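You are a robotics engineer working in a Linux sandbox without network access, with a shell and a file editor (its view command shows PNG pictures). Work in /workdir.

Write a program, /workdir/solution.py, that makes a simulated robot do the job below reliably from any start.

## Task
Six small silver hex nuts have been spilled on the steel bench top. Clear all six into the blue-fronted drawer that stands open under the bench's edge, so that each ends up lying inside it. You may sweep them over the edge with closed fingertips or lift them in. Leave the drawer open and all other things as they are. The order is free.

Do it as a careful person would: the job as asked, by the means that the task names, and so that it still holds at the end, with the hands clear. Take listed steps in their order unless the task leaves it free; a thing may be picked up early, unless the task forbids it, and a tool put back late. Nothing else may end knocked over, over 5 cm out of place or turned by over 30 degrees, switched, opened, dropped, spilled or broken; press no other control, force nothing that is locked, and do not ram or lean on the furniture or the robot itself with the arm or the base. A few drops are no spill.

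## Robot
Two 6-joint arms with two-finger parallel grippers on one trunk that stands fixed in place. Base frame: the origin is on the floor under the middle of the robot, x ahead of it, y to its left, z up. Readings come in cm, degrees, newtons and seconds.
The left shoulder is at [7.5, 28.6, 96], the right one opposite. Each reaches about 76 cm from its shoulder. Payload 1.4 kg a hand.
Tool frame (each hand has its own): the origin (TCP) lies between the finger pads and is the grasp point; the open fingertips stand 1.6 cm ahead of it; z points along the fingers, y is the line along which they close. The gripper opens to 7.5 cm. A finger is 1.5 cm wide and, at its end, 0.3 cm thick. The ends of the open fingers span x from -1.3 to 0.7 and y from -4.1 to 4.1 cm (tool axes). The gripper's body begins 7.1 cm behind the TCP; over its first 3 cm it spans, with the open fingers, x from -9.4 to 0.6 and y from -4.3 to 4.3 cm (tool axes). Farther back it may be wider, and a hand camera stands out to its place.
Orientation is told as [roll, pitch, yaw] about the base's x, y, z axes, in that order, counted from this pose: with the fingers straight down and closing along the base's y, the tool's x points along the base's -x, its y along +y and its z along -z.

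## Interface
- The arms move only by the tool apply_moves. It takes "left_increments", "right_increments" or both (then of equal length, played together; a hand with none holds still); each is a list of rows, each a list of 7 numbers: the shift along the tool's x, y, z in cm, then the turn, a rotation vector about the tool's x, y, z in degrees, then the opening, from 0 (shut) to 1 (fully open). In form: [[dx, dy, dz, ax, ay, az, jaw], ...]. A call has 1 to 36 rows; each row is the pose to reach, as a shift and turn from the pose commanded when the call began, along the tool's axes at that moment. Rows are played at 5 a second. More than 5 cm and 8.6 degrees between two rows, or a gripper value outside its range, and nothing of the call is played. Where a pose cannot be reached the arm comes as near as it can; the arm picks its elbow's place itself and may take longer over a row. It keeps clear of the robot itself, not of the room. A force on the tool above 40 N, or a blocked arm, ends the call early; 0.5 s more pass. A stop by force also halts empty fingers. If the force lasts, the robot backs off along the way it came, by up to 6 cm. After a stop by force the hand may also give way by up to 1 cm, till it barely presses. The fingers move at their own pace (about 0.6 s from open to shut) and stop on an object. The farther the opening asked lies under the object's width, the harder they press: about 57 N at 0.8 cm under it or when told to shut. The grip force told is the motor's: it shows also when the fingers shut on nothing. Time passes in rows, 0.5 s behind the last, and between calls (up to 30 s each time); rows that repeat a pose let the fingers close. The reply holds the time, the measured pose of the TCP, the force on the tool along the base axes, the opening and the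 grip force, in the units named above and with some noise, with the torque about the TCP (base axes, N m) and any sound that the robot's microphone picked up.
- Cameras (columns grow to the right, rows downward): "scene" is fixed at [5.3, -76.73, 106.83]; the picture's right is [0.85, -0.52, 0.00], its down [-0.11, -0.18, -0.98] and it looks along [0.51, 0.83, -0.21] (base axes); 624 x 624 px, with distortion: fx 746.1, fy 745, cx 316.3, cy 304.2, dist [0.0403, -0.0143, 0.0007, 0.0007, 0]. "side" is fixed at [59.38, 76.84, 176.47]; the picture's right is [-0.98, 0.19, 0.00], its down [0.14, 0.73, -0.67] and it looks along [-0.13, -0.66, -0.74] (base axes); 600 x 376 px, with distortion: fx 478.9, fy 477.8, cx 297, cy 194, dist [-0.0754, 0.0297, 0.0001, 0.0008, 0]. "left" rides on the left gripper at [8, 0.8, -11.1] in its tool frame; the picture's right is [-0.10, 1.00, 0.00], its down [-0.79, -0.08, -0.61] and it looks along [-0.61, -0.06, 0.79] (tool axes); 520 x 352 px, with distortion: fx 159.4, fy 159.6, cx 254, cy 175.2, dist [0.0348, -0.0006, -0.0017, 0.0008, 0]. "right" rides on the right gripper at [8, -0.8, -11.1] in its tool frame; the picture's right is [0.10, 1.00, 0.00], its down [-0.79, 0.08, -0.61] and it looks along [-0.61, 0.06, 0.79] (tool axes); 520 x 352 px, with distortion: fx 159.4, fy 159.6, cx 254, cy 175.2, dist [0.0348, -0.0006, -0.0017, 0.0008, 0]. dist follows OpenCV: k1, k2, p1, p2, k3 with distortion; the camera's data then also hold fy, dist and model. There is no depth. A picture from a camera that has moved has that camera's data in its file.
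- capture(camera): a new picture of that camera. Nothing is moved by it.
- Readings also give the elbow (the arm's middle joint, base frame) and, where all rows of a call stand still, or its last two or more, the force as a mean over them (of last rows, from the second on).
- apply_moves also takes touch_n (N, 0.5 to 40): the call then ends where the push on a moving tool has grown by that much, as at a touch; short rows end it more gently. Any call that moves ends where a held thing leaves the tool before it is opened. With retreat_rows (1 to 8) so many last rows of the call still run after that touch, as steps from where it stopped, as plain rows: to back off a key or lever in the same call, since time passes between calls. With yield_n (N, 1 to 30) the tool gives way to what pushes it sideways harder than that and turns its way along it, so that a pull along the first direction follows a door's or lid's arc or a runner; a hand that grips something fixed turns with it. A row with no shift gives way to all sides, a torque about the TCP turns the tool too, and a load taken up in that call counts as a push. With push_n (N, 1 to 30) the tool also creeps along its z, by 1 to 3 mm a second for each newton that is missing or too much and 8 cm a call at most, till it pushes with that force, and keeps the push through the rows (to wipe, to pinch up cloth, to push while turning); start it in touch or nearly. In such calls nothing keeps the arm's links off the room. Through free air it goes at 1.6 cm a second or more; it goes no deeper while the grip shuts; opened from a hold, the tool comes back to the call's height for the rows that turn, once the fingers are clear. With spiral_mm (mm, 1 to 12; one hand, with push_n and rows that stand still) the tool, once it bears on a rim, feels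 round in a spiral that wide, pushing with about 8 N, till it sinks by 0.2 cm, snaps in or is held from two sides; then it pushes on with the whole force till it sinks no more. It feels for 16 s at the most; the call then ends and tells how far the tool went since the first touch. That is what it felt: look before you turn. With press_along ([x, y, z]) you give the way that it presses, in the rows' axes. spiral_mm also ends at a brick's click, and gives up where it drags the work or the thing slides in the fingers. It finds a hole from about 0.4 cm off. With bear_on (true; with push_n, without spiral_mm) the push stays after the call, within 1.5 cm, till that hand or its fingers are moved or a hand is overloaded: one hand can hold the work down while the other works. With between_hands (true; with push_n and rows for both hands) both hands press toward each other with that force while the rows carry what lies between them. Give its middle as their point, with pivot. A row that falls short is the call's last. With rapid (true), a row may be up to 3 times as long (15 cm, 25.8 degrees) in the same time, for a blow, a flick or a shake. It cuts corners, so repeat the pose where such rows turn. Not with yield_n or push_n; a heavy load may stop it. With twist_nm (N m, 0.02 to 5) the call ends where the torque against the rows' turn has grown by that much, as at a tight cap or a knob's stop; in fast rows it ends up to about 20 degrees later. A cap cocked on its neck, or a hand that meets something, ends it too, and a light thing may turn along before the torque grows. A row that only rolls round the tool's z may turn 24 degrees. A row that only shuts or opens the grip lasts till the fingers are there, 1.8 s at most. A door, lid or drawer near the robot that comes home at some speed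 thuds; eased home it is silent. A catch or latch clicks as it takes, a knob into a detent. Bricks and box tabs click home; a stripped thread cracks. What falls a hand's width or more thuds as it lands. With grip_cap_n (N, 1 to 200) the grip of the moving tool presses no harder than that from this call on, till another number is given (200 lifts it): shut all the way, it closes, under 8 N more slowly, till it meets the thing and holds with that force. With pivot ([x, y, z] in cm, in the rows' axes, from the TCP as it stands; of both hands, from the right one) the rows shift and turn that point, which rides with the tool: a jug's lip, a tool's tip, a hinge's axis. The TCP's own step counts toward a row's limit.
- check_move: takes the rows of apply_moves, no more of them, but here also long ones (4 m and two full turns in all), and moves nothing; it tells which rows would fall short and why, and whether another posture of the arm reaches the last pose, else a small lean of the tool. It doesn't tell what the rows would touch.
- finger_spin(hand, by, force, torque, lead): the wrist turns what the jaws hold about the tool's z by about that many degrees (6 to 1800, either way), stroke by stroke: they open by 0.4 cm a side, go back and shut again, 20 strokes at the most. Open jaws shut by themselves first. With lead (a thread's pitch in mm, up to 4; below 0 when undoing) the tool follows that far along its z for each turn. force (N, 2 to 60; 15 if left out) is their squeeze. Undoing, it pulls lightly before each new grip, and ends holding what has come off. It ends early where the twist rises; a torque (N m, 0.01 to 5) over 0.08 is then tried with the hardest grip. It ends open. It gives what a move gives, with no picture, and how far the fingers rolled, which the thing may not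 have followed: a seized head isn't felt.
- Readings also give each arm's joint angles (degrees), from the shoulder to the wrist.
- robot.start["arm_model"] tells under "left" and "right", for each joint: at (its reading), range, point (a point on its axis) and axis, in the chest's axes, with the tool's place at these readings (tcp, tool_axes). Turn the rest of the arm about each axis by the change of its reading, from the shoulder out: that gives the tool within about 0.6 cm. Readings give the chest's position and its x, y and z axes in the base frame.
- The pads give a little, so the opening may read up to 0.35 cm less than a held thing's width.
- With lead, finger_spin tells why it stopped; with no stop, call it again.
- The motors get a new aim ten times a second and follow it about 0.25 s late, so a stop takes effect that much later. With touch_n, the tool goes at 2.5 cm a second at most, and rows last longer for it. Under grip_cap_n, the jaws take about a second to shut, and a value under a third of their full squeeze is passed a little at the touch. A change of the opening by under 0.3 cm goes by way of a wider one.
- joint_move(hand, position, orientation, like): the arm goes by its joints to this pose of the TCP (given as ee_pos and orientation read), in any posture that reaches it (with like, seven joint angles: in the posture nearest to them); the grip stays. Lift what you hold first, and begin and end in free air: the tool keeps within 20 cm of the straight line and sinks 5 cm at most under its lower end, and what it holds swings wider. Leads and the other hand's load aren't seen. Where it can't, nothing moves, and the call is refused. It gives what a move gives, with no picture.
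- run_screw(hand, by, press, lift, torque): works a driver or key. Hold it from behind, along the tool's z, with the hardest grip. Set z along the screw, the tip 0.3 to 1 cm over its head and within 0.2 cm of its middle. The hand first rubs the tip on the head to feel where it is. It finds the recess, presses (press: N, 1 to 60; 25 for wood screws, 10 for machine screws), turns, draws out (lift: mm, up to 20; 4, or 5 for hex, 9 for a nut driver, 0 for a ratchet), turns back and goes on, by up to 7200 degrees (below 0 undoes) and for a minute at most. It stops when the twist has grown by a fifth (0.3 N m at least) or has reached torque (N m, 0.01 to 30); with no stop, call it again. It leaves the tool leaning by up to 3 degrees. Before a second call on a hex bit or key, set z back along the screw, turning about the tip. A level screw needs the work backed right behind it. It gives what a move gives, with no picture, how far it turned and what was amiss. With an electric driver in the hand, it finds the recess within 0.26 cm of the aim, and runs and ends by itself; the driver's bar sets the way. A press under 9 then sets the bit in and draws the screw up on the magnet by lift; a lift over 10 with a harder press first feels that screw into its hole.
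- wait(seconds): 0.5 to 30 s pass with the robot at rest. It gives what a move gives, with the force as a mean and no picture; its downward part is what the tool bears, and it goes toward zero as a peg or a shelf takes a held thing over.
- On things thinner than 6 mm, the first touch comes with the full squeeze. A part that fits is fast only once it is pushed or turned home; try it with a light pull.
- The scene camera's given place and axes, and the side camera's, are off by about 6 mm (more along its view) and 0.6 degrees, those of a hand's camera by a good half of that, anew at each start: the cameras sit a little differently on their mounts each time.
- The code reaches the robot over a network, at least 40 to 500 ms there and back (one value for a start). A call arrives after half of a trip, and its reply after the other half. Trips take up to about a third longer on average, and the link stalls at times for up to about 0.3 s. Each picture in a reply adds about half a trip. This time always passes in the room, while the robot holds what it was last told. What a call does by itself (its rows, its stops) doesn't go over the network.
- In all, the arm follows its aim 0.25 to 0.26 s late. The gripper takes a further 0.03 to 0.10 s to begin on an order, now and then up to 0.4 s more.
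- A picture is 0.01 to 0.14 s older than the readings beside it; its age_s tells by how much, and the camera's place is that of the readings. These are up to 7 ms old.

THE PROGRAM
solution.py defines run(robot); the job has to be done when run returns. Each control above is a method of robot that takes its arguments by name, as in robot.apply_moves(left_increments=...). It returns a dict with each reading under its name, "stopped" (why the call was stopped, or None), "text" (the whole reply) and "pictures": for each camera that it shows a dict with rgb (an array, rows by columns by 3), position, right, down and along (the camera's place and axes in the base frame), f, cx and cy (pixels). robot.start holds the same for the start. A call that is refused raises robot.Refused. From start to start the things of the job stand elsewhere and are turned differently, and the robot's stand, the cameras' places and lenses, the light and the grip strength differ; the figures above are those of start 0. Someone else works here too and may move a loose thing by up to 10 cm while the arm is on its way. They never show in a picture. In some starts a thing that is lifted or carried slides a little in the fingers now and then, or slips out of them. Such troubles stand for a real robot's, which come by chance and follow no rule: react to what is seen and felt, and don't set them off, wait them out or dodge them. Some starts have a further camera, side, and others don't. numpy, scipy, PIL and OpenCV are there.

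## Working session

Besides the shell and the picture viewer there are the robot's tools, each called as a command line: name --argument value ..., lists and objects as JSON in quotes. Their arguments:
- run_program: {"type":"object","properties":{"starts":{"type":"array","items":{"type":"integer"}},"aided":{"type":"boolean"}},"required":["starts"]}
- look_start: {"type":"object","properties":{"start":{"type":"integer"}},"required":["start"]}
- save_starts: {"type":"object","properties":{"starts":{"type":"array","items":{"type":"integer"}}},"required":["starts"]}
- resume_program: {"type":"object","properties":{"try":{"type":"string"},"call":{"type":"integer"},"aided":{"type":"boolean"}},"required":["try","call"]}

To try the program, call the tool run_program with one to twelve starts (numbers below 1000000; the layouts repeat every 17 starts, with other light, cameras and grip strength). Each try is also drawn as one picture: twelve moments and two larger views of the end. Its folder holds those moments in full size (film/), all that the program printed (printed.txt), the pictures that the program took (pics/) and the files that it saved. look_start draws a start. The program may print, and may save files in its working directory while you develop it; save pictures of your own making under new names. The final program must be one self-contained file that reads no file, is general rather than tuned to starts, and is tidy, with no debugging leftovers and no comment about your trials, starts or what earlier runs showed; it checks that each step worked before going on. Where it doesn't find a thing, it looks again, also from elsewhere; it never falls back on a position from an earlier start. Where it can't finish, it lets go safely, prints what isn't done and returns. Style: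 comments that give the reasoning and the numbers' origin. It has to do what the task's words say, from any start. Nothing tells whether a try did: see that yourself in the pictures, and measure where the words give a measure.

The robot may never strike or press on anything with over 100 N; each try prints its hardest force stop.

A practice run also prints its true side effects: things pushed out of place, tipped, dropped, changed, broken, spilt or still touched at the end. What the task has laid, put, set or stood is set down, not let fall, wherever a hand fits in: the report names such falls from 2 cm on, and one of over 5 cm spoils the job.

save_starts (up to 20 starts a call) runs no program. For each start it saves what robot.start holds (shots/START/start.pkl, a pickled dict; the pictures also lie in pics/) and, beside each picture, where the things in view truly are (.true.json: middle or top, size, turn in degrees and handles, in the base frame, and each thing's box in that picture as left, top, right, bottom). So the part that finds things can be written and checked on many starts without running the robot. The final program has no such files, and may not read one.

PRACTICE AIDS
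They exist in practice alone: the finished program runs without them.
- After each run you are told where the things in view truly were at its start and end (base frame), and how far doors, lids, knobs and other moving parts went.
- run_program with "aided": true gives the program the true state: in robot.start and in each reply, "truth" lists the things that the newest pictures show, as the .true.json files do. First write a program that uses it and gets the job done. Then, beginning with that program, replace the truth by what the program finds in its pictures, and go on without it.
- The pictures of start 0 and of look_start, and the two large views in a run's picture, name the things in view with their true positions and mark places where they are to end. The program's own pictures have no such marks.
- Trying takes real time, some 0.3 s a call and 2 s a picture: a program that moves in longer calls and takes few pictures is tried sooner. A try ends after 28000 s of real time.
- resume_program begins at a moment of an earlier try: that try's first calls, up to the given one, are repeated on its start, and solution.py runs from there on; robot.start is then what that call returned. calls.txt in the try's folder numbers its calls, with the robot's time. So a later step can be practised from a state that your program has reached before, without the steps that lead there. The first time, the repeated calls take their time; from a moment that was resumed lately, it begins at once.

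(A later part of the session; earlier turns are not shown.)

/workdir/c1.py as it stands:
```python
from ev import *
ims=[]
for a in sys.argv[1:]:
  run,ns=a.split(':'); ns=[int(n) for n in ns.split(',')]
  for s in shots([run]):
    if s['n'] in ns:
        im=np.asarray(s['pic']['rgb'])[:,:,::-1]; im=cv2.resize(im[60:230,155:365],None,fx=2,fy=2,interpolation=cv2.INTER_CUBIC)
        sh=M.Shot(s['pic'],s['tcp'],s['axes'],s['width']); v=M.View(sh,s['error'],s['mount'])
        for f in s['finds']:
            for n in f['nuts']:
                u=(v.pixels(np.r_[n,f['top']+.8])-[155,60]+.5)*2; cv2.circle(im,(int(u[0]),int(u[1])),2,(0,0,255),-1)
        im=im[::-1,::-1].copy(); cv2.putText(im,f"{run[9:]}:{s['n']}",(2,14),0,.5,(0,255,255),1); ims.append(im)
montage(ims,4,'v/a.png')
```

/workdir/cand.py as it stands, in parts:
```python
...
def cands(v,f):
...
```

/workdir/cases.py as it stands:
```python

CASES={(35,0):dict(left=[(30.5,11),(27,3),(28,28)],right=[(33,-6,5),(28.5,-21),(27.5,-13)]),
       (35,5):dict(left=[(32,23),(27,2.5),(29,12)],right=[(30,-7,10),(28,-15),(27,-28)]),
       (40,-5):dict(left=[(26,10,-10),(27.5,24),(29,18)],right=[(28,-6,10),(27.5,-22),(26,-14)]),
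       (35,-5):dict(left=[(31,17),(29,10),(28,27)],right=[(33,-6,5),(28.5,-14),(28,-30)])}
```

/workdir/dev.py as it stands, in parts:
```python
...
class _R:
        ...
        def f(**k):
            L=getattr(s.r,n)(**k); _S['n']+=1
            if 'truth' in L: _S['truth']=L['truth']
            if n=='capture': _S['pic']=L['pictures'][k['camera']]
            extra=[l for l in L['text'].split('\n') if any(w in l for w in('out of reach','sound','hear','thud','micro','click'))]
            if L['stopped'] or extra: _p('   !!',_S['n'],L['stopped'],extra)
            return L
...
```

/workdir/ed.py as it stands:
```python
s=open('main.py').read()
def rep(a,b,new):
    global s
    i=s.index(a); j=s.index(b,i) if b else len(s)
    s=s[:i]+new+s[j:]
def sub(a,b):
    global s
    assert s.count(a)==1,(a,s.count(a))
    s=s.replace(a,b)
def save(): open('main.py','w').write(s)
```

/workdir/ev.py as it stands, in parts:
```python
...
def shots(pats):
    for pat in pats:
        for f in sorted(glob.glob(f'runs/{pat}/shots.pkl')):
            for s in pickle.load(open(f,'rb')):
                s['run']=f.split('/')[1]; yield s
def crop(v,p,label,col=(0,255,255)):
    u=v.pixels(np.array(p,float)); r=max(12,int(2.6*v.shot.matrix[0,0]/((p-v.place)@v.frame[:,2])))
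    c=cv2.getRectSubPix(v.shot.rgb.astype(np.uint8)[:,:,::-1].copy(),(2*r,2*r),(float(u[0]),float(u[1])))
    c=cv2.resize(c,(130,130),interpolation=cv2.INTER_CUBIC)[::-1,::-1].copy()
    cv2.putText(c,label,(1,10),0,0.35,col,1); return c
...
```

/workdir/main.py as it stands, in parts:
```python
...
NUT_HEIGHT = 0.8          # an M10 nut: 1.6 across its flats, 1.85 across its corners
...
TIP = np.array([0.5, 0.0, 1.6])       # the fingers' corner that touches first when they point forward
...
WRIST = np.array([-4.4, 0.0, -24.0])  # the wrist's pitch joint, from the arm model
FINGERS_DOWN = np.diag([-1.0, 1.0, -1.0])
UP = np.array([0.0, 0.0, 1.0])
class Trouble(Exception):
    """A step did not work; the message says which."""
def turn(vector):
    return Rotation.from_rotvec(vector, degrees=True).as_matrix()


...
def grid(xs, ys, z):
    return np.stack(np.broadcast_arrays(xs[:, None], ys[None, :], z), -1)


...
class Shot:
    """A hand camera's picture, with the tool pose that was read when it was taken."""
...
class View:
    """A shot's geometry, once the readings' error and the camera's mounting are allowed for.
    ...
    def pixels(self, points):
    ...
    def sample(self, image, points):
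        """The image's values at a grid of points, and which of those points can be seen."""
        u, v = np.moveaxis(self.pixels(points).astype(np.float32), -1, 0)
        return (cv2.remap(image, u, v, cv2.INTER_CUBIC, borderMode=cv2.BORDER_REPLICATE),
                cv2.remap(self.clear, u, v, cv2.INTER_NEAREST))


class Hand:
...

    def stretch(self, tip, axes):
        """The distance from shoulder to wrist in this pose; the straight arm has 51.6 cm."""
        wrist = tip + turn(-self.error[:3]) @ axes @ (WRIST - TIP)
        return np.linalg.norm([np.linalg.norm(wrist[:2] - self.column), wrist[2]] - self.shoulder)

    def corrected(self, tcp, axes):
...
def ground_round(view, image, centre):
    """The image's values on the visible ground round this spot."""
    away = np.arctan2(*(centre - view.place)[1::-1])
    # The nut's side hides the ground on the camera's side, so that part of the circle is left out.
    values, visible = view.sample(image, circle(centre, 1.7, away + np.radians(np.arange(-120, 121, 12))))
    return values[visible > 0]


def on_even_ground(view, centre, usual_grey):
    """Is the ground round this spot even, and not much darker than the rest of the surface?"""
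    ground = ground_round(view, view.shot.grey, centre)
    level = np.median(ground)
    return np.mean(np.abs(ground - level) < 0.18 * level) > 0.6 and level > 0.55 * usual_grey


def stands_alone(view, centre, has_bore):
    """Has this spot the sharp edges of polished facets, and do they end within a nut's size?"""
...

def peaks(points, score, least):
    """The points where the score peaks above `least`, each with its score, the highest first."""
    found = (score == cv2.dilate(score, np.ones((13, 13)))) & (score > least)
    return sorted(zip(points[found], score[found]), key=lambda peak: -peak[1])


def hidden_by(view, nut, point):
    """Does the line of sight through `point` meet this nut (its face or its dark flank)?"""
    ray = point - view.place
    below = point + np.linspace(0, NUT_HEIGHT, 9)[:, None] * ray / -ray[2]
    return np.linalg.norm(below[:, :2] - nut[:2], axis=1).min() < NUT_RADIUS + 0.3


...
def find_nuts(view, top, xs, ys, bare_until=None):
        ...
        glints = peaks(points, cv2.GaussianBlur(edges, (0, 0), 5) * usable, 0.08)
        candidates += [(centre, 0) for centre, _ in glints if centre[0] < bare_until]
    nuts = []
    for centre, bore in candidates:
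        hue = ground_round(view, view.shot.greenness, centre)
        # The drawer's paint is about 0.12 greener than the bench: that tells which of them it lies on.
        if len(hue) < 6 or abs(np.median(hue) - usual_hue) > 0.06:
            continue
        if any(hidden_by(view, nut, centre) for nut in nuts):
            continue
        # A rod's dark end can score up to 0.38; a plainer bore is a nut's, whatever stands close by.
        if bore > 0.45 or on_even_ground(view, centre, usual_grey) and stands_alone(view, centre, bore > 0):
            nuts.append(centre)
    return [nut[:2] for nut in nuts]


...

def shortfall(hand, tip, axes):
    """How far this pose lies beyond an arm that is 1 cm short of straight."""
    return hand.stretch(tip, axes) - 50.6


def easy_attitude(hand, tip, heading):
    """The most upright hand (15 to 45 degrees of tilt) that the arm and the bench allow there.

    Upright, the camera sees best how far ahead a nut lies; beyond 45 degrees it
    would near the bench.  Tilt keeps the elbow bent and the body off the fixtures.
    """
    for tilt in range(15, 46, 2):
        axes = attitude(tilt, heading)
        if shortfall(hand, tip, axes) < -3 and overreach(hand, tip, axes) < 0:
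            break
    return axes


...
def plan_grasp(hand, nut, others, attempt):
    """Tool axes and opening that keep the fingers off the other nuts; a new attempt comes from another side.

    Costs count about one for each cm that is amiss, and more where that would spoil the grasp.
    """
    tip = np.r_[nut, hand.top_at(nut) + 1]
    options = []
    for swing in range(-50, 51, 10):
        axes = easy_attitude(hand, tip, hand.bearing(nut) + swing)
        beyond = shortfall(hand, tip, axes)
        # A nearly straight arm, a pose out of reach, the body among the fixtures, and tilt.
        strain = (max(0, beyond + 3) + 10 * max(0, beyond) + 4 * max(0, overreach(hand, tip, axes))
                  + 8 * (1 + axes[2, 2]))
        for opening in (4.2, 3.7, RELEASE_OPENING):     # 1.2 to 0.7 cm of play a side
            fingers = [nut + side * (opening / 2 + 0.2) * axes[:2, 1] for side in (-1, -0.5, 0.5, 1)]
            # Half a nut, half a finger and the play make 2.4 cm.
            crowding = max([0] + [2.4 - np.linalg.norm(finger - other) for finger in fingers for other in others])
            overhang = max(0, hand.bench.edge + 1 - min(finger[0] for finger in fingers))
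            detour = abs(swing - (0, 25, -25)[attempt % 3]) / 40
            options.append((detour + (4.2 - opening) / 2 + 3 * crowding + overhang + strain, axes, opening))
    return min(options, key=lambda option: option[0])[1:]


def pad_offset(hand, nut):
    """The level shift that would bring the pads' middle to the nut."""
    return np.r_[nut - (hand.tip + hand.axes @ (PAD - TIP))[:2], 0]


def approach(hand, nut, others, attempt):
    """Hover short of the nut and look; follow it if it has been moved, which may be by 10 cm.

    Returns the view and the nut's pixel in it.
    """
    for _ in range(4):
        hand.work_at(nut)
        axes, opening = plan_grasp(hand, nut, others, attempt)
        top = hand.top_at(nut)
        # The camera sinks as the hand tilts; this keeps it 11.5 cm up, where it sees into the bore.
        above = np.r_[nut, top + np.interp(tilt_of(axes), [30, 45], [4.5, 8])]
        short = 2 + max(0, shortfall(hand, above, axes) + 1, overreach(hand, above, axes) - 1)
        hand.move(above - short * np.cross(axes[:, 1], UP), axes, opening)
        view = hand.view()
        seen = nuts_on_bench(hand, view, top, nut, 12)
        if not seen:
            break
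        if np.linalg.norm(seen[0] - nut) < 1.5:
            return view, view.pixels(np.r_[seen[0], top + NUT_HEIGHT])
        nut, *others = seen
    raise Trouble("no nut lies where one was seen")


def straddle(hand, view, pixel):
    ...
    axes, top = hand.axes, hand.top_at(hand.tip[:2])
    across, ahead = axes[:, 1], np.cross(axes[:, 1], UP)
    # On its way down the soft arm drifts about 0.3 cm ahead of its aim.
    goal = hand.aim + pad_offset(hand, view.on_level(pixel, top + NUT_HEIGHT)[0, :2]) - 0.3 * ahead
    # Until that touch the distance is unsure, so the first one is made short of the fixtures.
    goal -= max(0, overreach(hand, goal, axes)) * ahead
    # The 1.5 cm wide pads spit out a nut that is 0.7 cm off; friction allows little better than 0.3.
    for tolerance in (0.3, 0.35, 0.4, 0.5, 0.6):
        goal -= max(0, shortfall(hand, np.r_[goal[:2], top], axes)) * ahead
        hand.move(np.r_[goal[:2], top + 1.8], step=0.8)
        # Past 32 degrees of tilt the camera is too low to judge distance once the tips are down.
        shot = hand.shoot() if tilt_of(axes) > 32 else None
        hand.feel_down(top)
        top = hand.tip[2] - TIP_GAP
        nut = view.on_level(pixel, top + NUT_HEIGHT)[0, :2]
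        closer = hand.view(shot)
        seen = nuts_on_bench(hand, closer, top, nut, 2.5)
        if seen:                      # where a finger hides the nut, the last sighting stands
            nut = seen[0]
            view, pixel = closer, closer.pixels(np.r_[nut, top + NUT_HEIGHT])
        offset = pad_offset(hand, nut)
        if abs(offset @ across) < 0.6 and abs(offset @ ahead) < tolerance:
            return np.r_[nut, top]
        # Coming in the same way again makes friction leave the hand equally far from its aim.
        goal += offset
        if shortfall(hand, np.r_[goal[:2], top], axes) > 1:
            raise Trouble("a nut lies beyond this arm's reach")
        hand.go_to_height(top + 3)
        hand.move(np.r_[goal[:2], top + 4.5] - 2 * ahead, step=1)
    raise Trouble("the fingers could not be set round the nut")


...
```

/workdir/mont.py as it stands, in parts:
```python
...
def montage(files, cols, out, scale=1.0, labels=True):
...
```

View /workdir/v/a.png

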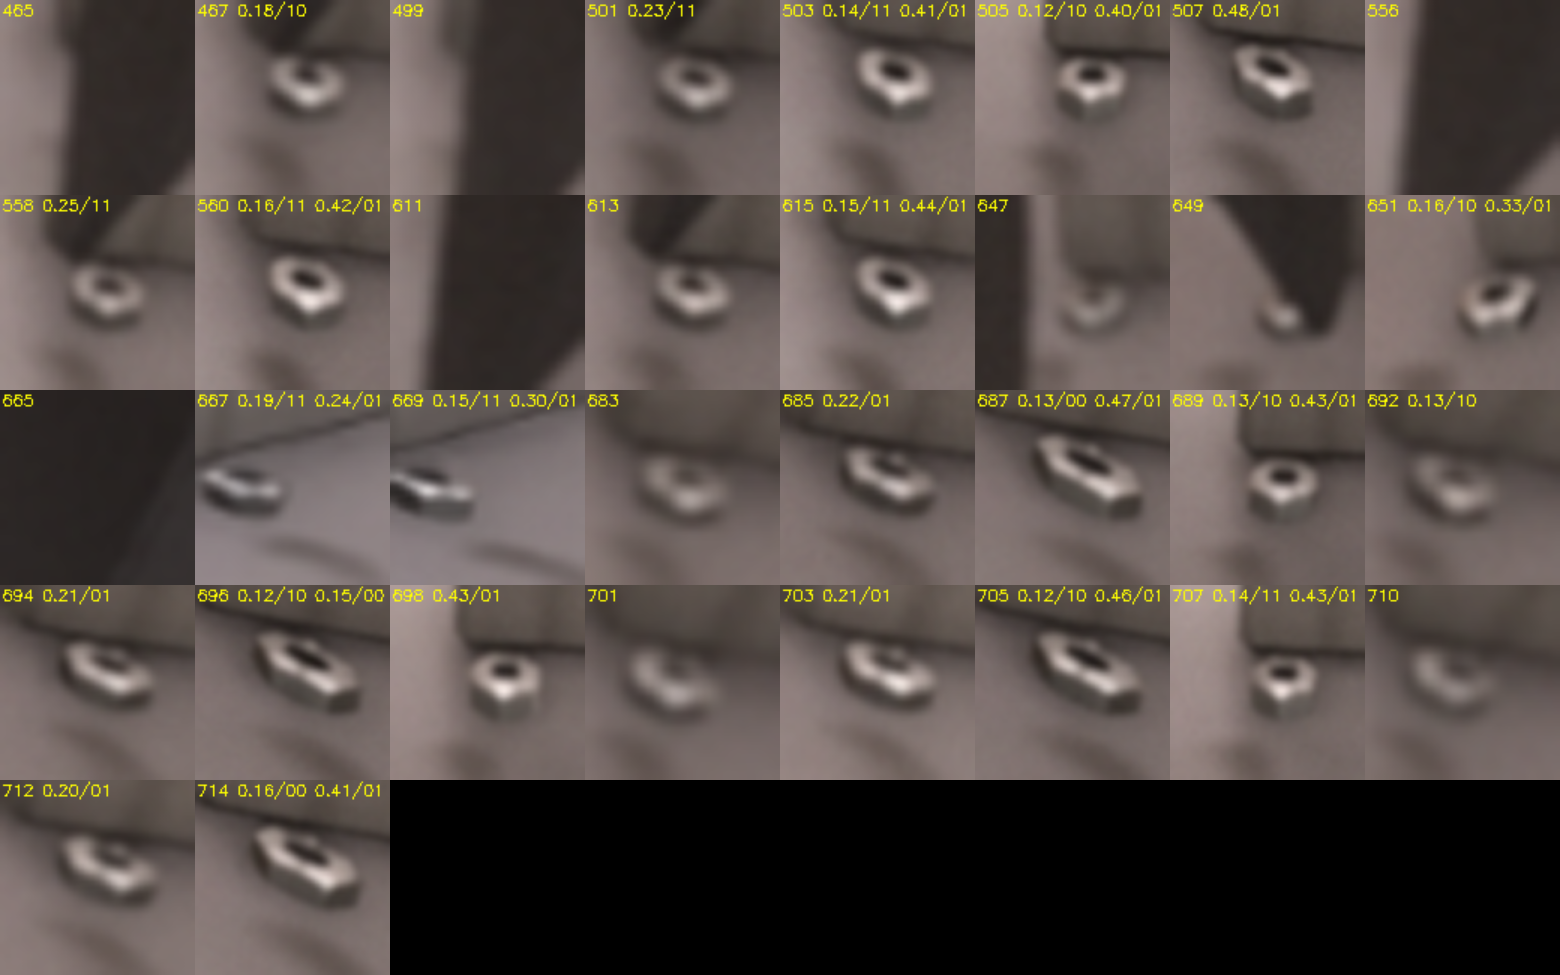

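```bash
cd /workdir && cat > c10.py <<'E'
from cand import *
rej=[];seen=[];n=0
for s in shots(sys.argv[1:]):
    if not s['finds'] or s['finds'][0]['top']<75: continue
    sh=M.Shot(s['pic'],s['tcp'],s['axes'],s['width']); f=dict(s['finds'][0]); v=M.View(sh,s['error'],s['mount']); n+=1
    C=[x for x in cands(v,f) if .26<x[1]<=.45 and x[3] and not x[2]]
    if not C: continue
    g,vis=v.sample(sh.greenness,M.grid(np.arange(*f['xs'],.1),np.arange(*f['ys'],.1),f['top']+.8)); u=np.median(g[vis>0])
    for c,b,g,a in C:
        h=M.ground_round(v,sh.greenness,c)
        if len(h)<6 or abs(np.median(h)-u)>.06: continue
        rej.append((b,s['run'],c,crop(v,c,f"{s['run'][1:3]}/{s['run'][9:]}:{s['n']} {b:.2f} d{c[0]-s['bench']['edge']:.0f}")))
rej.sort(key=lambda r:-r[0]); out=[]
for b,r,c,im in rej:
    if all(r!=r2 or np.linalg.norm(c-c2)>1.5 for r2,c2 in seen): seen.append((r,c)); out.append(im)
print(n,len(rej),len(out)); montage(out[:84],12,'v/a.png')
E
time python3 c10.py '013*' '014*' '016*' '018*' '019*' '02*'
```

```text
2743 325 135
real	1m26.102s
user	1m19.289s
sys	0m11.748s
```

View /workdir/v/a.png

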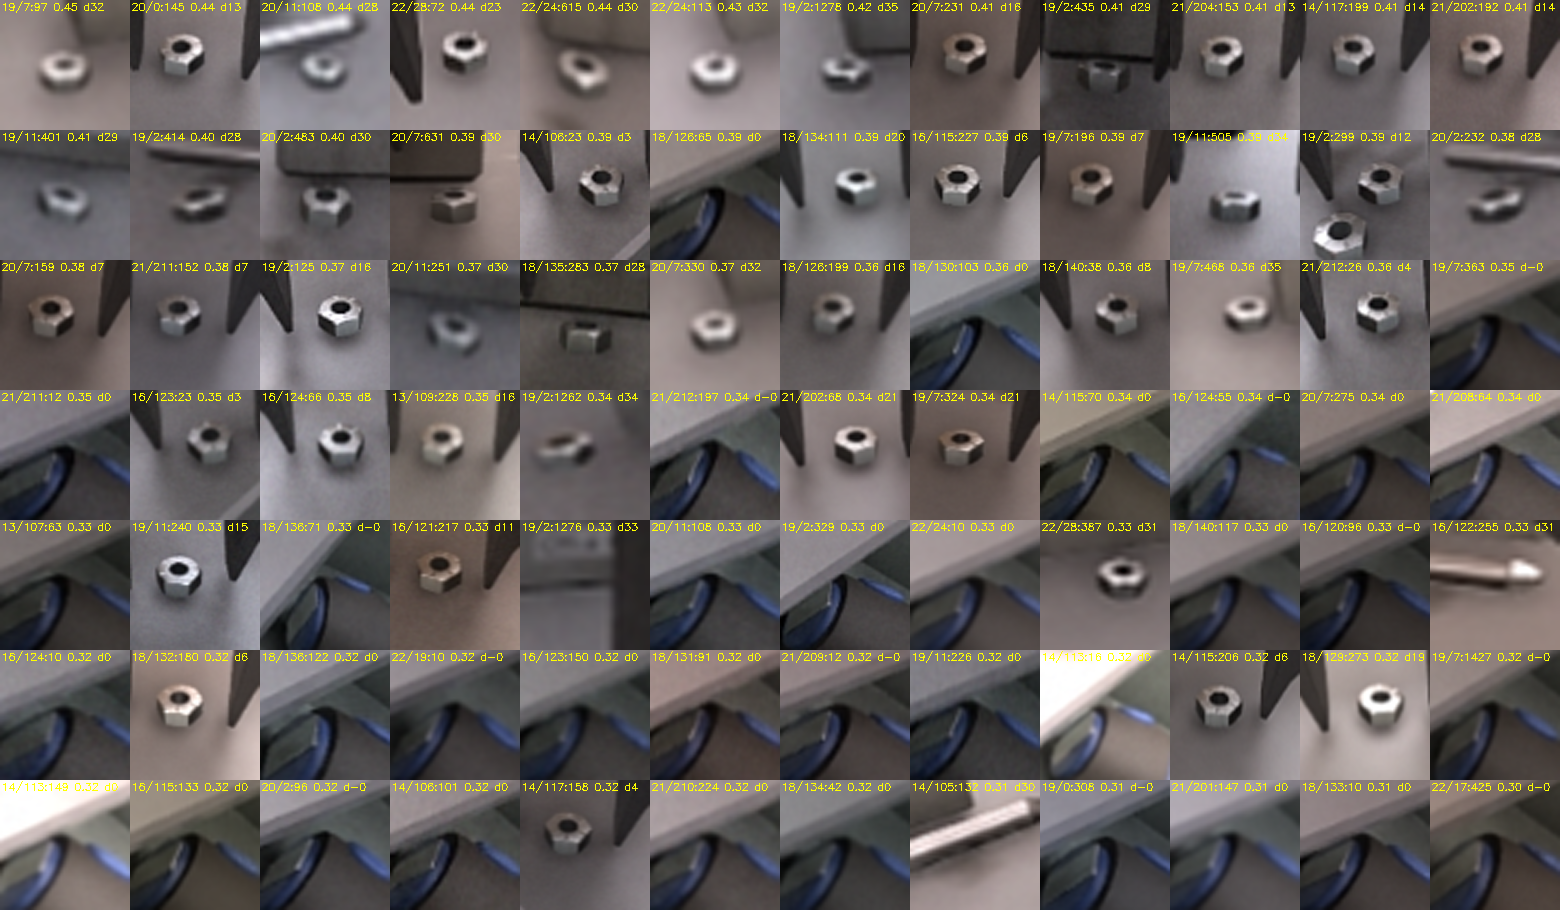

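```bash
cd /workdir && python3 - <<'E'
from ed import *
sub('''        if any(hidden_by(view, nut, centre) for nut in nuts):
            continue
        # A rod's dark end can score up to 0.38; a plainer bore is a nut's, whatever stands close by.
        if bore > 0.45 or on_even_ground(view, centre, usual_grey) and stands_alone(view, centre, bore > 0):
            nuts.append(centre)
''','''        if not any(hidden_by(view, nut, centre) for nut in nuts) and is_nut(view, centre, bore, usual_grey):
            nuts.append(centre)
''')
sub('''def peaks(points''','''def is_nut(view, centre, bore, usual_grey):
    """The plainer the bore, the less else is asked, so that a nut close by something else still counts.

    As a bore, a rod's dark end scores up to 0.38, and a nook of a larger thing about 0.35.
    """
    if bore > 0.45:
        return True
    return stands_alone(view, centre, bore > 0) and (bore > 0.36 or on_even_ground(view, centre, usual_grey))


def peaks(points''')
save()
E
python3 ev.py '019*'; python3 ev.py '00*' '011*' '012*' '013*' '017*' | tail -1; cat main.py exp2.py cases.py dev.py > solution.py
```

```text
589 shots tp 643 fp 20 miss 26
1139 shots tp 2302 fp 39 miss 48
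```

run_program --starts '[24,32]' --aided true

```text
start 24: the program ran to its end; ended at 1005 s after 733 calls; force stops 0; side effects: none; picture: runs/023_start24/film.png
truly, at the start (base frame, cm): nut middle [48.4, 0.1, 82.4], turned 171.0 degrees; nut middle [48.3, -13.4, 82.4], turned 17.0 degrees; nut middle [56.5, -3.8, 82.4], turned 174.0 degrees; nut middle [41.6, -11.0, 82.4], turned -74.0 degrees; nut middle [50.7, -9.3, 82.4], turned 39.0 degrees; nut middle [49.7, 7.7, 82.4], turned -120.0 degrees; tape measure middle [33.0, -19.0, 69.7], turned -70.0 degrees; left bench drawer middle [35.6, -5.0, 70.0], slid to 16.0 (shut 0.0, open 38.0); flat screwdriver middle [39.0, 7.0, 67.9], turned -93.0 degrees; locating pin middle [65.4, -2.5, 82.6], turned -176.0 degrees
truly, at the end (base frame, cm): nut middle [30.6, 1.4, 66.8], turned 124.0 degrees; nut middle [30.4, -12.3, 66.8], turned 86.0 degrees; nut middle [30.5, 7.8, 66.8], turned 116.0 degrees; nut middle [30.5, -8.5, 66.8], turned -9.0 degrees; nut middle [30.4, -5.3, 66.8], turned 86.0 degrees; nut middle [30.5, 4.7, 66.8], turned -178.0 degrees; tape measure middle [33.0, -19.0, 69.7], turned -70.0 degrees; left bench drawer middle [35.6, -5.0, 70.0], slid to 15.98 (shut 0.0, open 38.0); flat screwdriver middle [39.0, 7.0, 67.9], turned -93.0 degrees
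truly, parts that move: left bench drawer slides from 0 (shut) to 380 (open) mm: 160 at the start, 159.8 to 160 on the way, 159.8 at the end; cradle lock lever turns from 0 (shut) to 80 (open) degrees: 0 at the start, 0 to 0 on the way, 0 at the end; fixture cradle turns from 0 (shut) to 45 (open) degrees: -0 at the start, -0 to -0 on the way, -0 at the end
Done: 6 nuts were set down in the drawer, and 6 are seen in it.

start 32: the program ran to its end; ended at 1145 s after 846 calls; force stops 0; side effects: none; picture: runs/023_start32/film.png
truly, at the start (base frame, cm): nut middle [49.6, -4.2, 82.4], turned -179.0 degrees; nut middle [54.8, -7.5, 82.4], turned -112.0 degrees; nut middle [38.9, -4.7, 82.4], turned 126.0 degrees; nut middle [49.2, -12.2, 82.4], turned -20.0 degrees; nut middle [39.7, 10.4, 82.4], turned 31.0 degrees; nut middle [55.7, 14.3, 82.4], turned -151.0 degrees; left bench drawer middle [35.6, 0.0, 70.0], slid to 16.0 (shut 0.0, open 38.0); tape measure middle [33.0, -14.0, 69.7], turned -70.0 degrees; flat screwdriver middle [39.0, 12.0, 67.9], turned -93.0 degrees; locating pin middle [65.4, 2.5, 82.6], turned -176.0 degrees
truly, at the end (base frame, cm): nut middle [30.6, 6.3, 66.8], turned 140.0 degrees; nut middle [30.4, -7.2, 66.8], turned -39.0 degrees; nut middle [30.7, 3.0, 66.8], turned 94.0 degrees; nut middle [68.7, -6.0, 82.4], turned -38.0 degrees; nut middle [30.5, 9.7, 66.8], turned -27.0 degrees; nut middle [30.6, 12.4, 66.8], turned 150.0 degrees; tape measure middle [33.0, -14.0, 69.7], turned -70.0 degrees; flat screwdriver middle [39.0, 12.0, 67.9], turned -93.0 degrees
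truly, parts that move: left bench drawer slides from 0 (shut) to 380 (open) mm: 160 at the start, 159.9 to 160.1 on the way, 159.9 at the end; cradle lock lever turns from 0 (shut) to 80 (open) degrees: 0 at the start, 0 to 0 on the way, 0 at the end
right hand: a nut lies beyond this arm's reach
right hand: no surface was felt where one was seen
right hand: a nut lies beyond this arm's reach
right hand: a nut lies beyond this arm's reach
right hand: a nut lies beyond this arm's reach
right hand: a nut lies beyond this arm's reach
right hand: a nut lies beyond this arm's reach
right hand: a nut lies beyond this arm's reach
right hand: a nut lies beyond this arm's reach
right hand: a nut lies beyond this arm's reach
Not done: of 6 nuts, 5 were set down in the drawer and 5 are seen in it.
```

```bash
cd /workdir && grep -n "out of reach\|FELT.*right \[ *6[89]" runs/023_start32/dev.txt | cut -c1-190 | head -12; awk '/^REAL/{f=1} f' runs/023_start32/dev.txt | grep -m1 -B30 "beyond" | cut -c1-130;  awk '/^REAL/{f=1} f' runs/023_start32/dev.txt | grep -B2 "TROUBLE" | cut -c1-130; grep BENCH runs/023_start32/dev.txt | tail -2
```

```text
200:FELT 192 right [68.63 -6.21 82.11] rel top -0.01 [([68.4, -6.0, 82.8], 81.8)]
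202:   !! 194 None ['right hand out of reach, approached as far as the arm can: row 5 (row 5: the arm is stretched; short by 1.0 cm and 0.0 degrees)']
611:FELT 599 right [ 69.73 -21.2   85.13] rel top 2.98 []
   mv 537 l 753.0 aim [43.89 13.   94.23] lag [ 0.15  0.02 -0.82] F [0.2, -0.3, -1.3] w 7.51
   mv 539 l 755.1 aim [54.89 13.   90.23] lag [-0.09 -0.08  0.1 ] F [-6.5, 2.1, -1.2] w 7.51
   mv 541 l 756.8 aim [59.89 13.   91.23] lag [-0.17 -0.21  0.05] F [-6.2, 1.4, 0.2] w 7.51
SURVEY 542 left [[69.0, -5.5]]
   mv 543 l 759.9 aim [35.89  3.13 86.23] lag [ 0.5   0.15 -0.56] F [3.7, -3.5, 1.1] w 7.51
   mv 545 l 761.3 aim [35.89  3.13 87.23] lag [ 0.1   0.44 -1.04] F [1.0, 0.6, -1.4] w 7.51
   mv 546 l 764.6 aim [27.   34.   98.02] lag [ 0.06  0.1  -0.67] F [0.0, -1.1, -2.4] w 7.51
   mv 547 r 767.7 aim [26.   -4.   97.52] lag [ 0.19 -0.26 -0.17] F [-3.4, -3.2, -2.4] w 0.0
   mv 549 r 769.8 aim [26.43 -4.   86.27] lag [0.09 0.09 0.21] F [-0.2, 0.3, 1.9] w 0.0
   mv 551 r 772.2 aim [ 38.86 -12.    90.12] lag [-0.14  0.13 -0.19] F [-4.7, -1.8, -1.4] w 7.51
MOUNT [-0.14 -0.03  0.64]
BENCH right [34.81 22.93 -0.58 82.15] [-0.01 -1.5  -0.14]
   mv 553 r 774.3 aim [35.81 -3.58 86.15] lag [-0.37 -0.35 -0.22] F [-3.2, -2.8, -0.2] w 7.51
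   mv 555 r 776.5 aim [ 43.81 -13.    94.15] lag [ 0.02  0.   -0.86] F [5.4, 2.7, 0.9] w 7.51
   mv 557 r 778.6 aim [ 54.81 -13.    90.15] lag [-0.36  0.19 -0.27] F [-6.4, -1.5, -1.2] w 7.51
   mv 559 r 780.4 aim [ 59.81 -13.    91.15] lag [-0.2   0.22 -0.13] F [-11.1, -3.2, -2.5] w 7.51
SURVEY 560 right [[69.2, -6.3]]
   mv 561 r 782.2 aim [61.53 -9.18 89.49] lag [ 0.21 -0.18  0.01] F [2.5, 0.4, 1.9] w 4.22
NEAR 562 right top 81.49 1 [69.41 -5.7 ] off [8.14 0.83] tilt 45
   mv 563 r 785.1 aim [62.37 -7.99 83.29] lag [ 0.12 -0.13  0.29] F [0.1, -0.1, 1.0] w 4.22
   mv 565 r 786.7 aim [62.37 -7.99 82.77] lag [ 0.19 -0.12  0.25] F [-0.3, -0.6, 0.9] w 4.22
   mv 566 r 788.0 aim [62.37 -7.99 82.37] lag [ 0.2  -0.11  0.35] F [0.8, 0.2, 0.6] w 4.22
   mv 567 r 789.2 aim [62.37 -7.99 81.97] lag [ 0.23 -0.07  0.28] F [0.4, -0.2, 2.1] w 4.22
   mv 568 r 790.5 aim [62.37 -7.99 81.57] lag [ 0.25 -0.07  0.3 ] F [1.1, 0.7, 1.7] w 4.22
   mv 569 r 791.8 aim [62.37 -7.99 81.17] lag [ 0.26 -0.06  0.67] F [-1.3, -0.4, 4.0] w 4.22
   mv 570 r 793.1 aim [62.37 -7.99 80.77] lag [ 0.28 -0.12  1.03] F [-2.6, -0.5, 5.3] w 4.22
   mv 571 r 794.4 aim [62.37 -7.99 80.37] lag [ 0.29 -0.1   1.41] F [-0.2, 0.1, 7.6] w 4.22
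   mv 572 r 795.5 aim [62.37 -7.99 81.21] lag [ 0.29 -0.13  0.61] F [-1.4, -0.7, 4.5] w 4.22
FELT 572 right [62.66 -8.12 81.83] rel top -0.33 []
NEAR 572 right top 81.58 1 [69.61 -5.47] off [7.11 0.06] tilt 45
pick TROUBLE 572 a nut lies beyond this arm's reach
FELT 572 right [62.66 -8.12 81.83] rel top -0.33 []
NEAR 572 right top 81.58 1 [69.61 -5.47] off [7.11 0.06] tilt 45
pick TROUBLE 572 a nut lies beyond this arm's reach
--
   mv 615 r 851.2 aim [ 64.38 -21.6   81.77] lag [ 0.23 -0.14  0.2 ] F [0.2, -0.3, 1.6] w 4.22
   mv 616 r 852.5 aim [ 64.38 -21.6   81.37] lag [ 0.23 -0.15  0.4 ] F [-1.3, -0.1, 3.0] w 4.22
pick TROUBLE 616 no surface was felt where one was seen
--
FELT 635 right [62.62 -8.09 81.83] rel top -0.33 []
NEAR 635 right top 81.58 1 [69.51 -5.58] off [ 7.02 -0.09] tilt 45
pick TROUBLE 635 a nut lies beyond this arm's reach
--
FELT 653 right [62.9  -7.31 81.87] rel top -0.29 []
NEAR 653 right top 81.62 1 [69.71 -5.86] off [6.64 0.16] tilt 45
pick TROUBLE 653 a nut lies beyond this arm's reach
--
FELT 708 right [62.77 -8.7  81.83] rel top -0.26 []
NEAR 708 right top 81.58 1 [69.66 -5.48] off [7.27 0.65] tilt 45
pick TROUBLE 708 a nut lies beyond this arm's reach
--
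FELT 726 right [62.55 -8.53 81.84] rel top -0.25 []
NEAR 726 right top 81.59 1 [69.56 -5.59] off [7.28 0.32] tilt 45
pick TROUBLE 726 a nut lies beyond this arm's reach
--
FELT 744 right [62.74 -7.26 81.89] rel top -0.20 []
NEAR 744 right top 81.64 1 [69.56 -5.68] off [6.68 0.32] tilt 45
pick TROUBLE 744 a nut lies beyond this arm's reach
--
FELT 798 right [62.44 -8.45 81.87] rel top -0.24 []
NEAR 798 right top 81.62 1 [69.45 -5.63] off [7.24 0.22] tilt 45
pick TROUBLE 798 a nut lies beyond this arm's reach
--
FELT 817 right [62.53 -8.37 81.81] rel top -0.30 []
NEAR 817 right top 81.56 1 [69.65 -5.57] off [7.33 0.17] tilt 45
pick TROUBLE 817 a nut lies beyond this arm's reach
--
FELT 835 right [62.96 -7.37 81.88] rel top -0.23 []
NEAR 835 right top 81.63 1 [69.75 -6.06] off [6.59 0.09] tilt 45
pick TROUBLE 835 a nut lies beyond this arm's reach
BENCH left [34.79 22.93  0.19 82.25] [ 0.11 -0.83  0.82]
BENCH right [34.85 22.96 -0.59 82.11] [-0.   -1.61 -0.16]
```

```bash
cd /workdir && awk '/^pick TROUBLE 572/{f=1} /^pick TROUBLE 616/{f=0} f' runs/023_start32/dev.txt | cut -c1-130 | head -34; python3 c1.py 023_start32:575,577,579,581,583,585,587,589,590,591,592,593,594,595,596,597
```

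```text
pick TROUBLE 572 a nut lies beyond this arm's reach
   mv 573 r 797.2 aim [62.37 -7.99 87.15] lag [-0.1  -0.26 -1.83] F [-3.3, -2.0, -2.9] w 4.22
   mv 574 r 799.5 aim [ 43.81 -13.    94.15] lag [ 0.39 -0.11 -0.89] F [2.3, 0.4, -0.3] w 7.51
   mv 576 r 801.5 aim [ 54.81 -13.    90.15] lag [-0.11  0.1  -0.18] F [-3.4, -0.3, 0.4] w 7.51
   mv 578 r 803.2 aim [ 59.81 -13.    91.15] lag [-0.18  0.16 -0.29] F [-2.0, -0.2, 0.3] w 7.51
SURVEY 579 right [[69.2, -6.3], [70.6, -22.8], [71.8, -23.2]]
   mv 580 r 805.5 aim [ 62.21 -22.26  89.49] lag [-0.07  0.13 -1.32] F [6.3, 1.2, 0.2] w 4.22
NEAR 581 right top 81.49 1 [ 72.01 -21.4 ] off [9.48 1.26] tilt 44
   mv 582 r 807.1 aim [ 62.   -22.7   89.49] lag [-0.02  0.06 -1.36] F [5.3, 1.2, -1.7] w 4.22
NEAR 583 right top 81.49 1 [ 71.81 -20.6 ] off [9.67 0.8 ] tilt 44
   mv 584 r 809.9 aim [ 62.67 -21.82  83.29] lag [ 0.26 -0.22  0.22] F [-0.4, -0.3, 2.8] w 4.22
   mv 586 r 811.5 aim [ 62.67 -21.82  82.77] lag [ 0.2  -0.2   0.24] F [0.0, -0.3, 1.8] w 4.22
   mv 587 r 812.8 aim [ 62.67 -21.82  82.37] lag [ 0.16 -0.17  0.19] F [-4.4, -0.4, 2.0] w 4.22
   mv 588 r 814.1 aim [ 62.67 -21.82  81.97] lag [ 0.25 -0.17  0.25] F [0.2, 0.2, 1.6] w 4.22
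   mv 589 r 815.4 aim [ 62.67 -21.82  81.57] lag [ 0.17 -0.16  0.22] F [0.7, -0.2, 2.0] w 4.22
   mv 590 r 816.7 aim [ 62.67 -21.82  81.17] lag [ 0.2  -0.15  0.59] F [-1.9, -0.2, 4.0] w 4.22
   mv 591 r 818.0 aim [ 62.67 -21.82  80.77] lag [ 0.22 -0.16  0.94] F [-2.2, -0.8, 5.5] w 4.22
   mv 592 r 819.3 aim [ 62.67 -21.82  80.37] lag [ 0.22 -0.17  1.32] F [-2.6, -0.7, 7.4] w 4.18
   mv 593 r 820.4 aim [ 62.67 -21.82  81.21] lag [ 0.22 -0.17  0.53] F [0.4, -1.2, 3.6] w 4.22
FELT 593 right [ 62.89 -21.99  81.75] rel top -0.41 []
   mv 594 r 821.9 aim [ 62.67 -21.82  84.5 ] lag [-0.34 -0.28 -1.82] F [4.1, 1.0, -2.6] w 4.22
   mv 595 r 824.4 aim [ 69.27 -20.73  86.  ] lag [-2.38 -0.89 -0.74] F [-17.8, -2.3, 3.0] w 4.18
   mv 596 r 826.3 aim [ 71.05 -20.51  83.3 ] lag [-1.32 -0.72  1.86] F [-16.1, -2.5, 7.8] w 4.22
   mv 598 r 827.9 aim [ 71.05 -20.51  82.78] lag [-1.32 -0.72  2.34] F [-9.9, -0.9, 9.6] w 4.22
   mv 599 r 829.0 aim [ 71.05 -20.51  83.14] lag [-1.32 -0.69  1.99] F [-14.4, -2.0, 7.8] w 4.22
FELT 599 right [ 69.73 -21.2   85.13] rel top 2.98 []
   mv 600 r 830.7 aim [ 71.05 -20.51  87.88] lag [-1.41 -0.6  -1.69] F [3.4, 1.1, 2.2] w 4.22
   mv 601 r 833.4 aim [ 62.39 -21.85  89.38] lag [ 0.02 -0.2  -1.35] F [6.6, 0.1, 1.1] w 4.22
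   mv 602 r 835.3 aim [ 64.38 -21.6   86.68] lag [-0.35 -0.22 -0.42] F [-5.9, -1.1, 0.5] w 4.22
   mv 604 r 836.9 aim [ 64.38 -21.6   86.17] lag [-0.   -0.16  0.08] F [-2.5, -0.6, 0.9] w 4.22
   mv 605 r 838.2 aim [ 64.38 -21.6   85.77] lag [ 0.11 -0.15  0.08] F [-2.8, 0.7, 0.5] w 4.22
   mv 606 r 839.5 aim [ 64.38 -21.6   85.37] lag [ 0.2  -0.18  0.17] F [-0.5, 0.0, 1.7] w 4.22
   mv 607 r 840.8 aim [ 64.38 -21.6   84.97] lag [ 0.21 -0.16  0.31] F [-1.1, 0.1, 2.2] w 4.22
   mv 608 r 842.1 aim [ 64.38 -21.6   84.57] lag [ 0.25 -0.12  0.38] F [1.0, 0.6, 2.0] w 4.22
```

View /workdir/v/a.png

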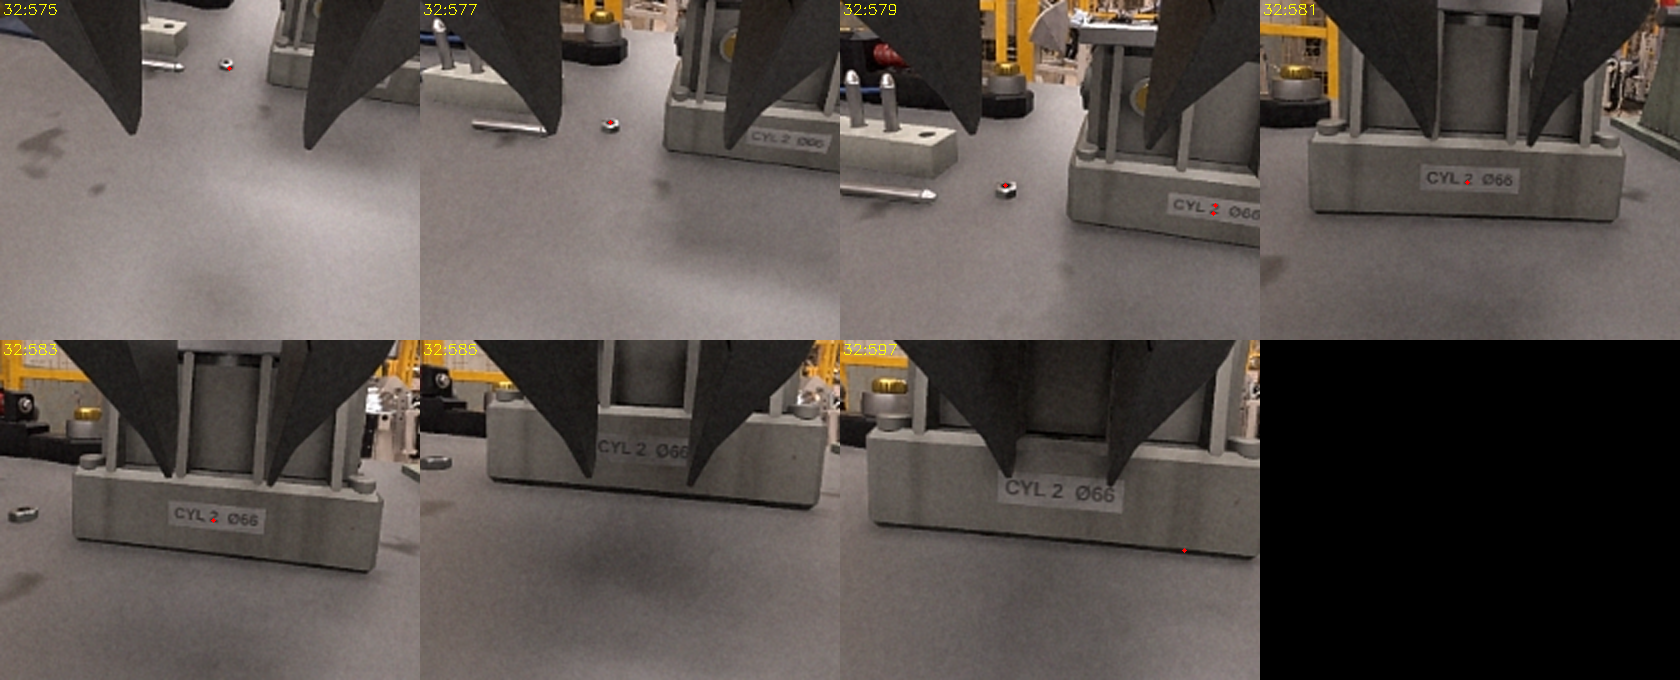

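```bash
cd /workdir && python3 - <<'E'
from ed import *
sub('''    def stretch(self, tip, axes):
        """The distance from shoulder to wrist in this pose; the straight arm has 51.6 cm."""
        wrist = tip + turn(-self.error[:3]) @ axes @ (WRIST - TIP)
        return np.linalg.norm([np.linalg.norm(wrist[:2] - self.column), wrist[2]] - self.shoulder)
''','''    def shortfall(self, tip, axes):
        """How far this pose lies beyond the straight arm; below 0, the reach that is to spare."""
        wrist = tip + turn(-self.error[:3]) @ axes @ (WRIST - TIP)
        return np.linalg.norm([np.linalg.norm(wrist[:2] - self.column), wrist[2]] - self.shoulder) - ARM_LENGTH
''')
sub('''FINGERS_DOWN = np.diag''','''ARM_LENGTH = 51.6                     # from the shoulder to that joint, likewise
FINGERS_DOWN = np.diag''')
rep('def shortfall(hand, tip, axes):','def easy_attitude(','')
sub('if shortfall(hand, tip, axes) < -3 and','if hand.shortfall(tip, axes) < -4 and')
sub('beyond = shortfall(hand, tip, axes)','beyond = hand.shortfall(tip, axes)')
sub('max(0, beyond + 3) + 10 * max(0, beyond) +','max(0, beyond + 4) + 10 * max(0, beyond + 1) +')
sub("# A nearly straight arm, a pose out of reach, the body","# A nearly straight arm, the very end of its reach, the body")
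sub('shortfall(hand, above, axes) + 1,','hand.shortfall(above, axes) + 2,')
sub('goal -= max(0, shortfall(hand, np.r_[goal[:2], top], axes)) * ahead','goal -= max(0, hand.shortfall(np.r_[goal[:2], top + 1.8], axes) + 0.3) * ahead')
sub('''        if shortfall(hand, np.r_[goal[:2], top], axes) > 1:
            raise Trouble("a nut lies beyond this arm's reach")
''','')
sub('''        if seen:                      # where a finger hides the nut, the last sighting stands
            nut = seen[0]
            view, pixel = closer, closer.pixels(np.r_[nut, top + NUT_HEIGHT])
        offset = pad_offset(hand, nut)
''','''        if seen:
            nut = seen[0]
            view, pixel = closer, closer.pixels(np.r_[nut, top + NUT_HEIGHT])
        offset = pad_offset(hand, nut)
        # A finger may hide a nut that is beside it; then the last sighting stands.  Farther off, it
        # was a mark on a fixture: from lower down, whatever is above the bench seems to lie elsewhere.
        if not seen and np.linalg.norm(offset) > 2.5:
            raise Trouble("a closer look showed no nut")
''')
save()
E
grep -n "shortfall\|stretch(" main.py; cat main.py exp2.py cases.py dev.py > solution.py
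```

```text
171:    def shortfall(self, tip, axes):
591:        if hand.shortfall(tip, axes) < -4 and overreach(hand, tip, axes) < 0:
620:        beyond = hand.shortfall(tip, axes)
650:        short = 2 + max(0, hand.shortfall(above, axes) + 2, overreach(hand, above, axes) - 1)
677:        goal -= max(0, hand.shortfall(np.r_[goal[:2], top + 1.8], axes) + 0.3) * ahead
```

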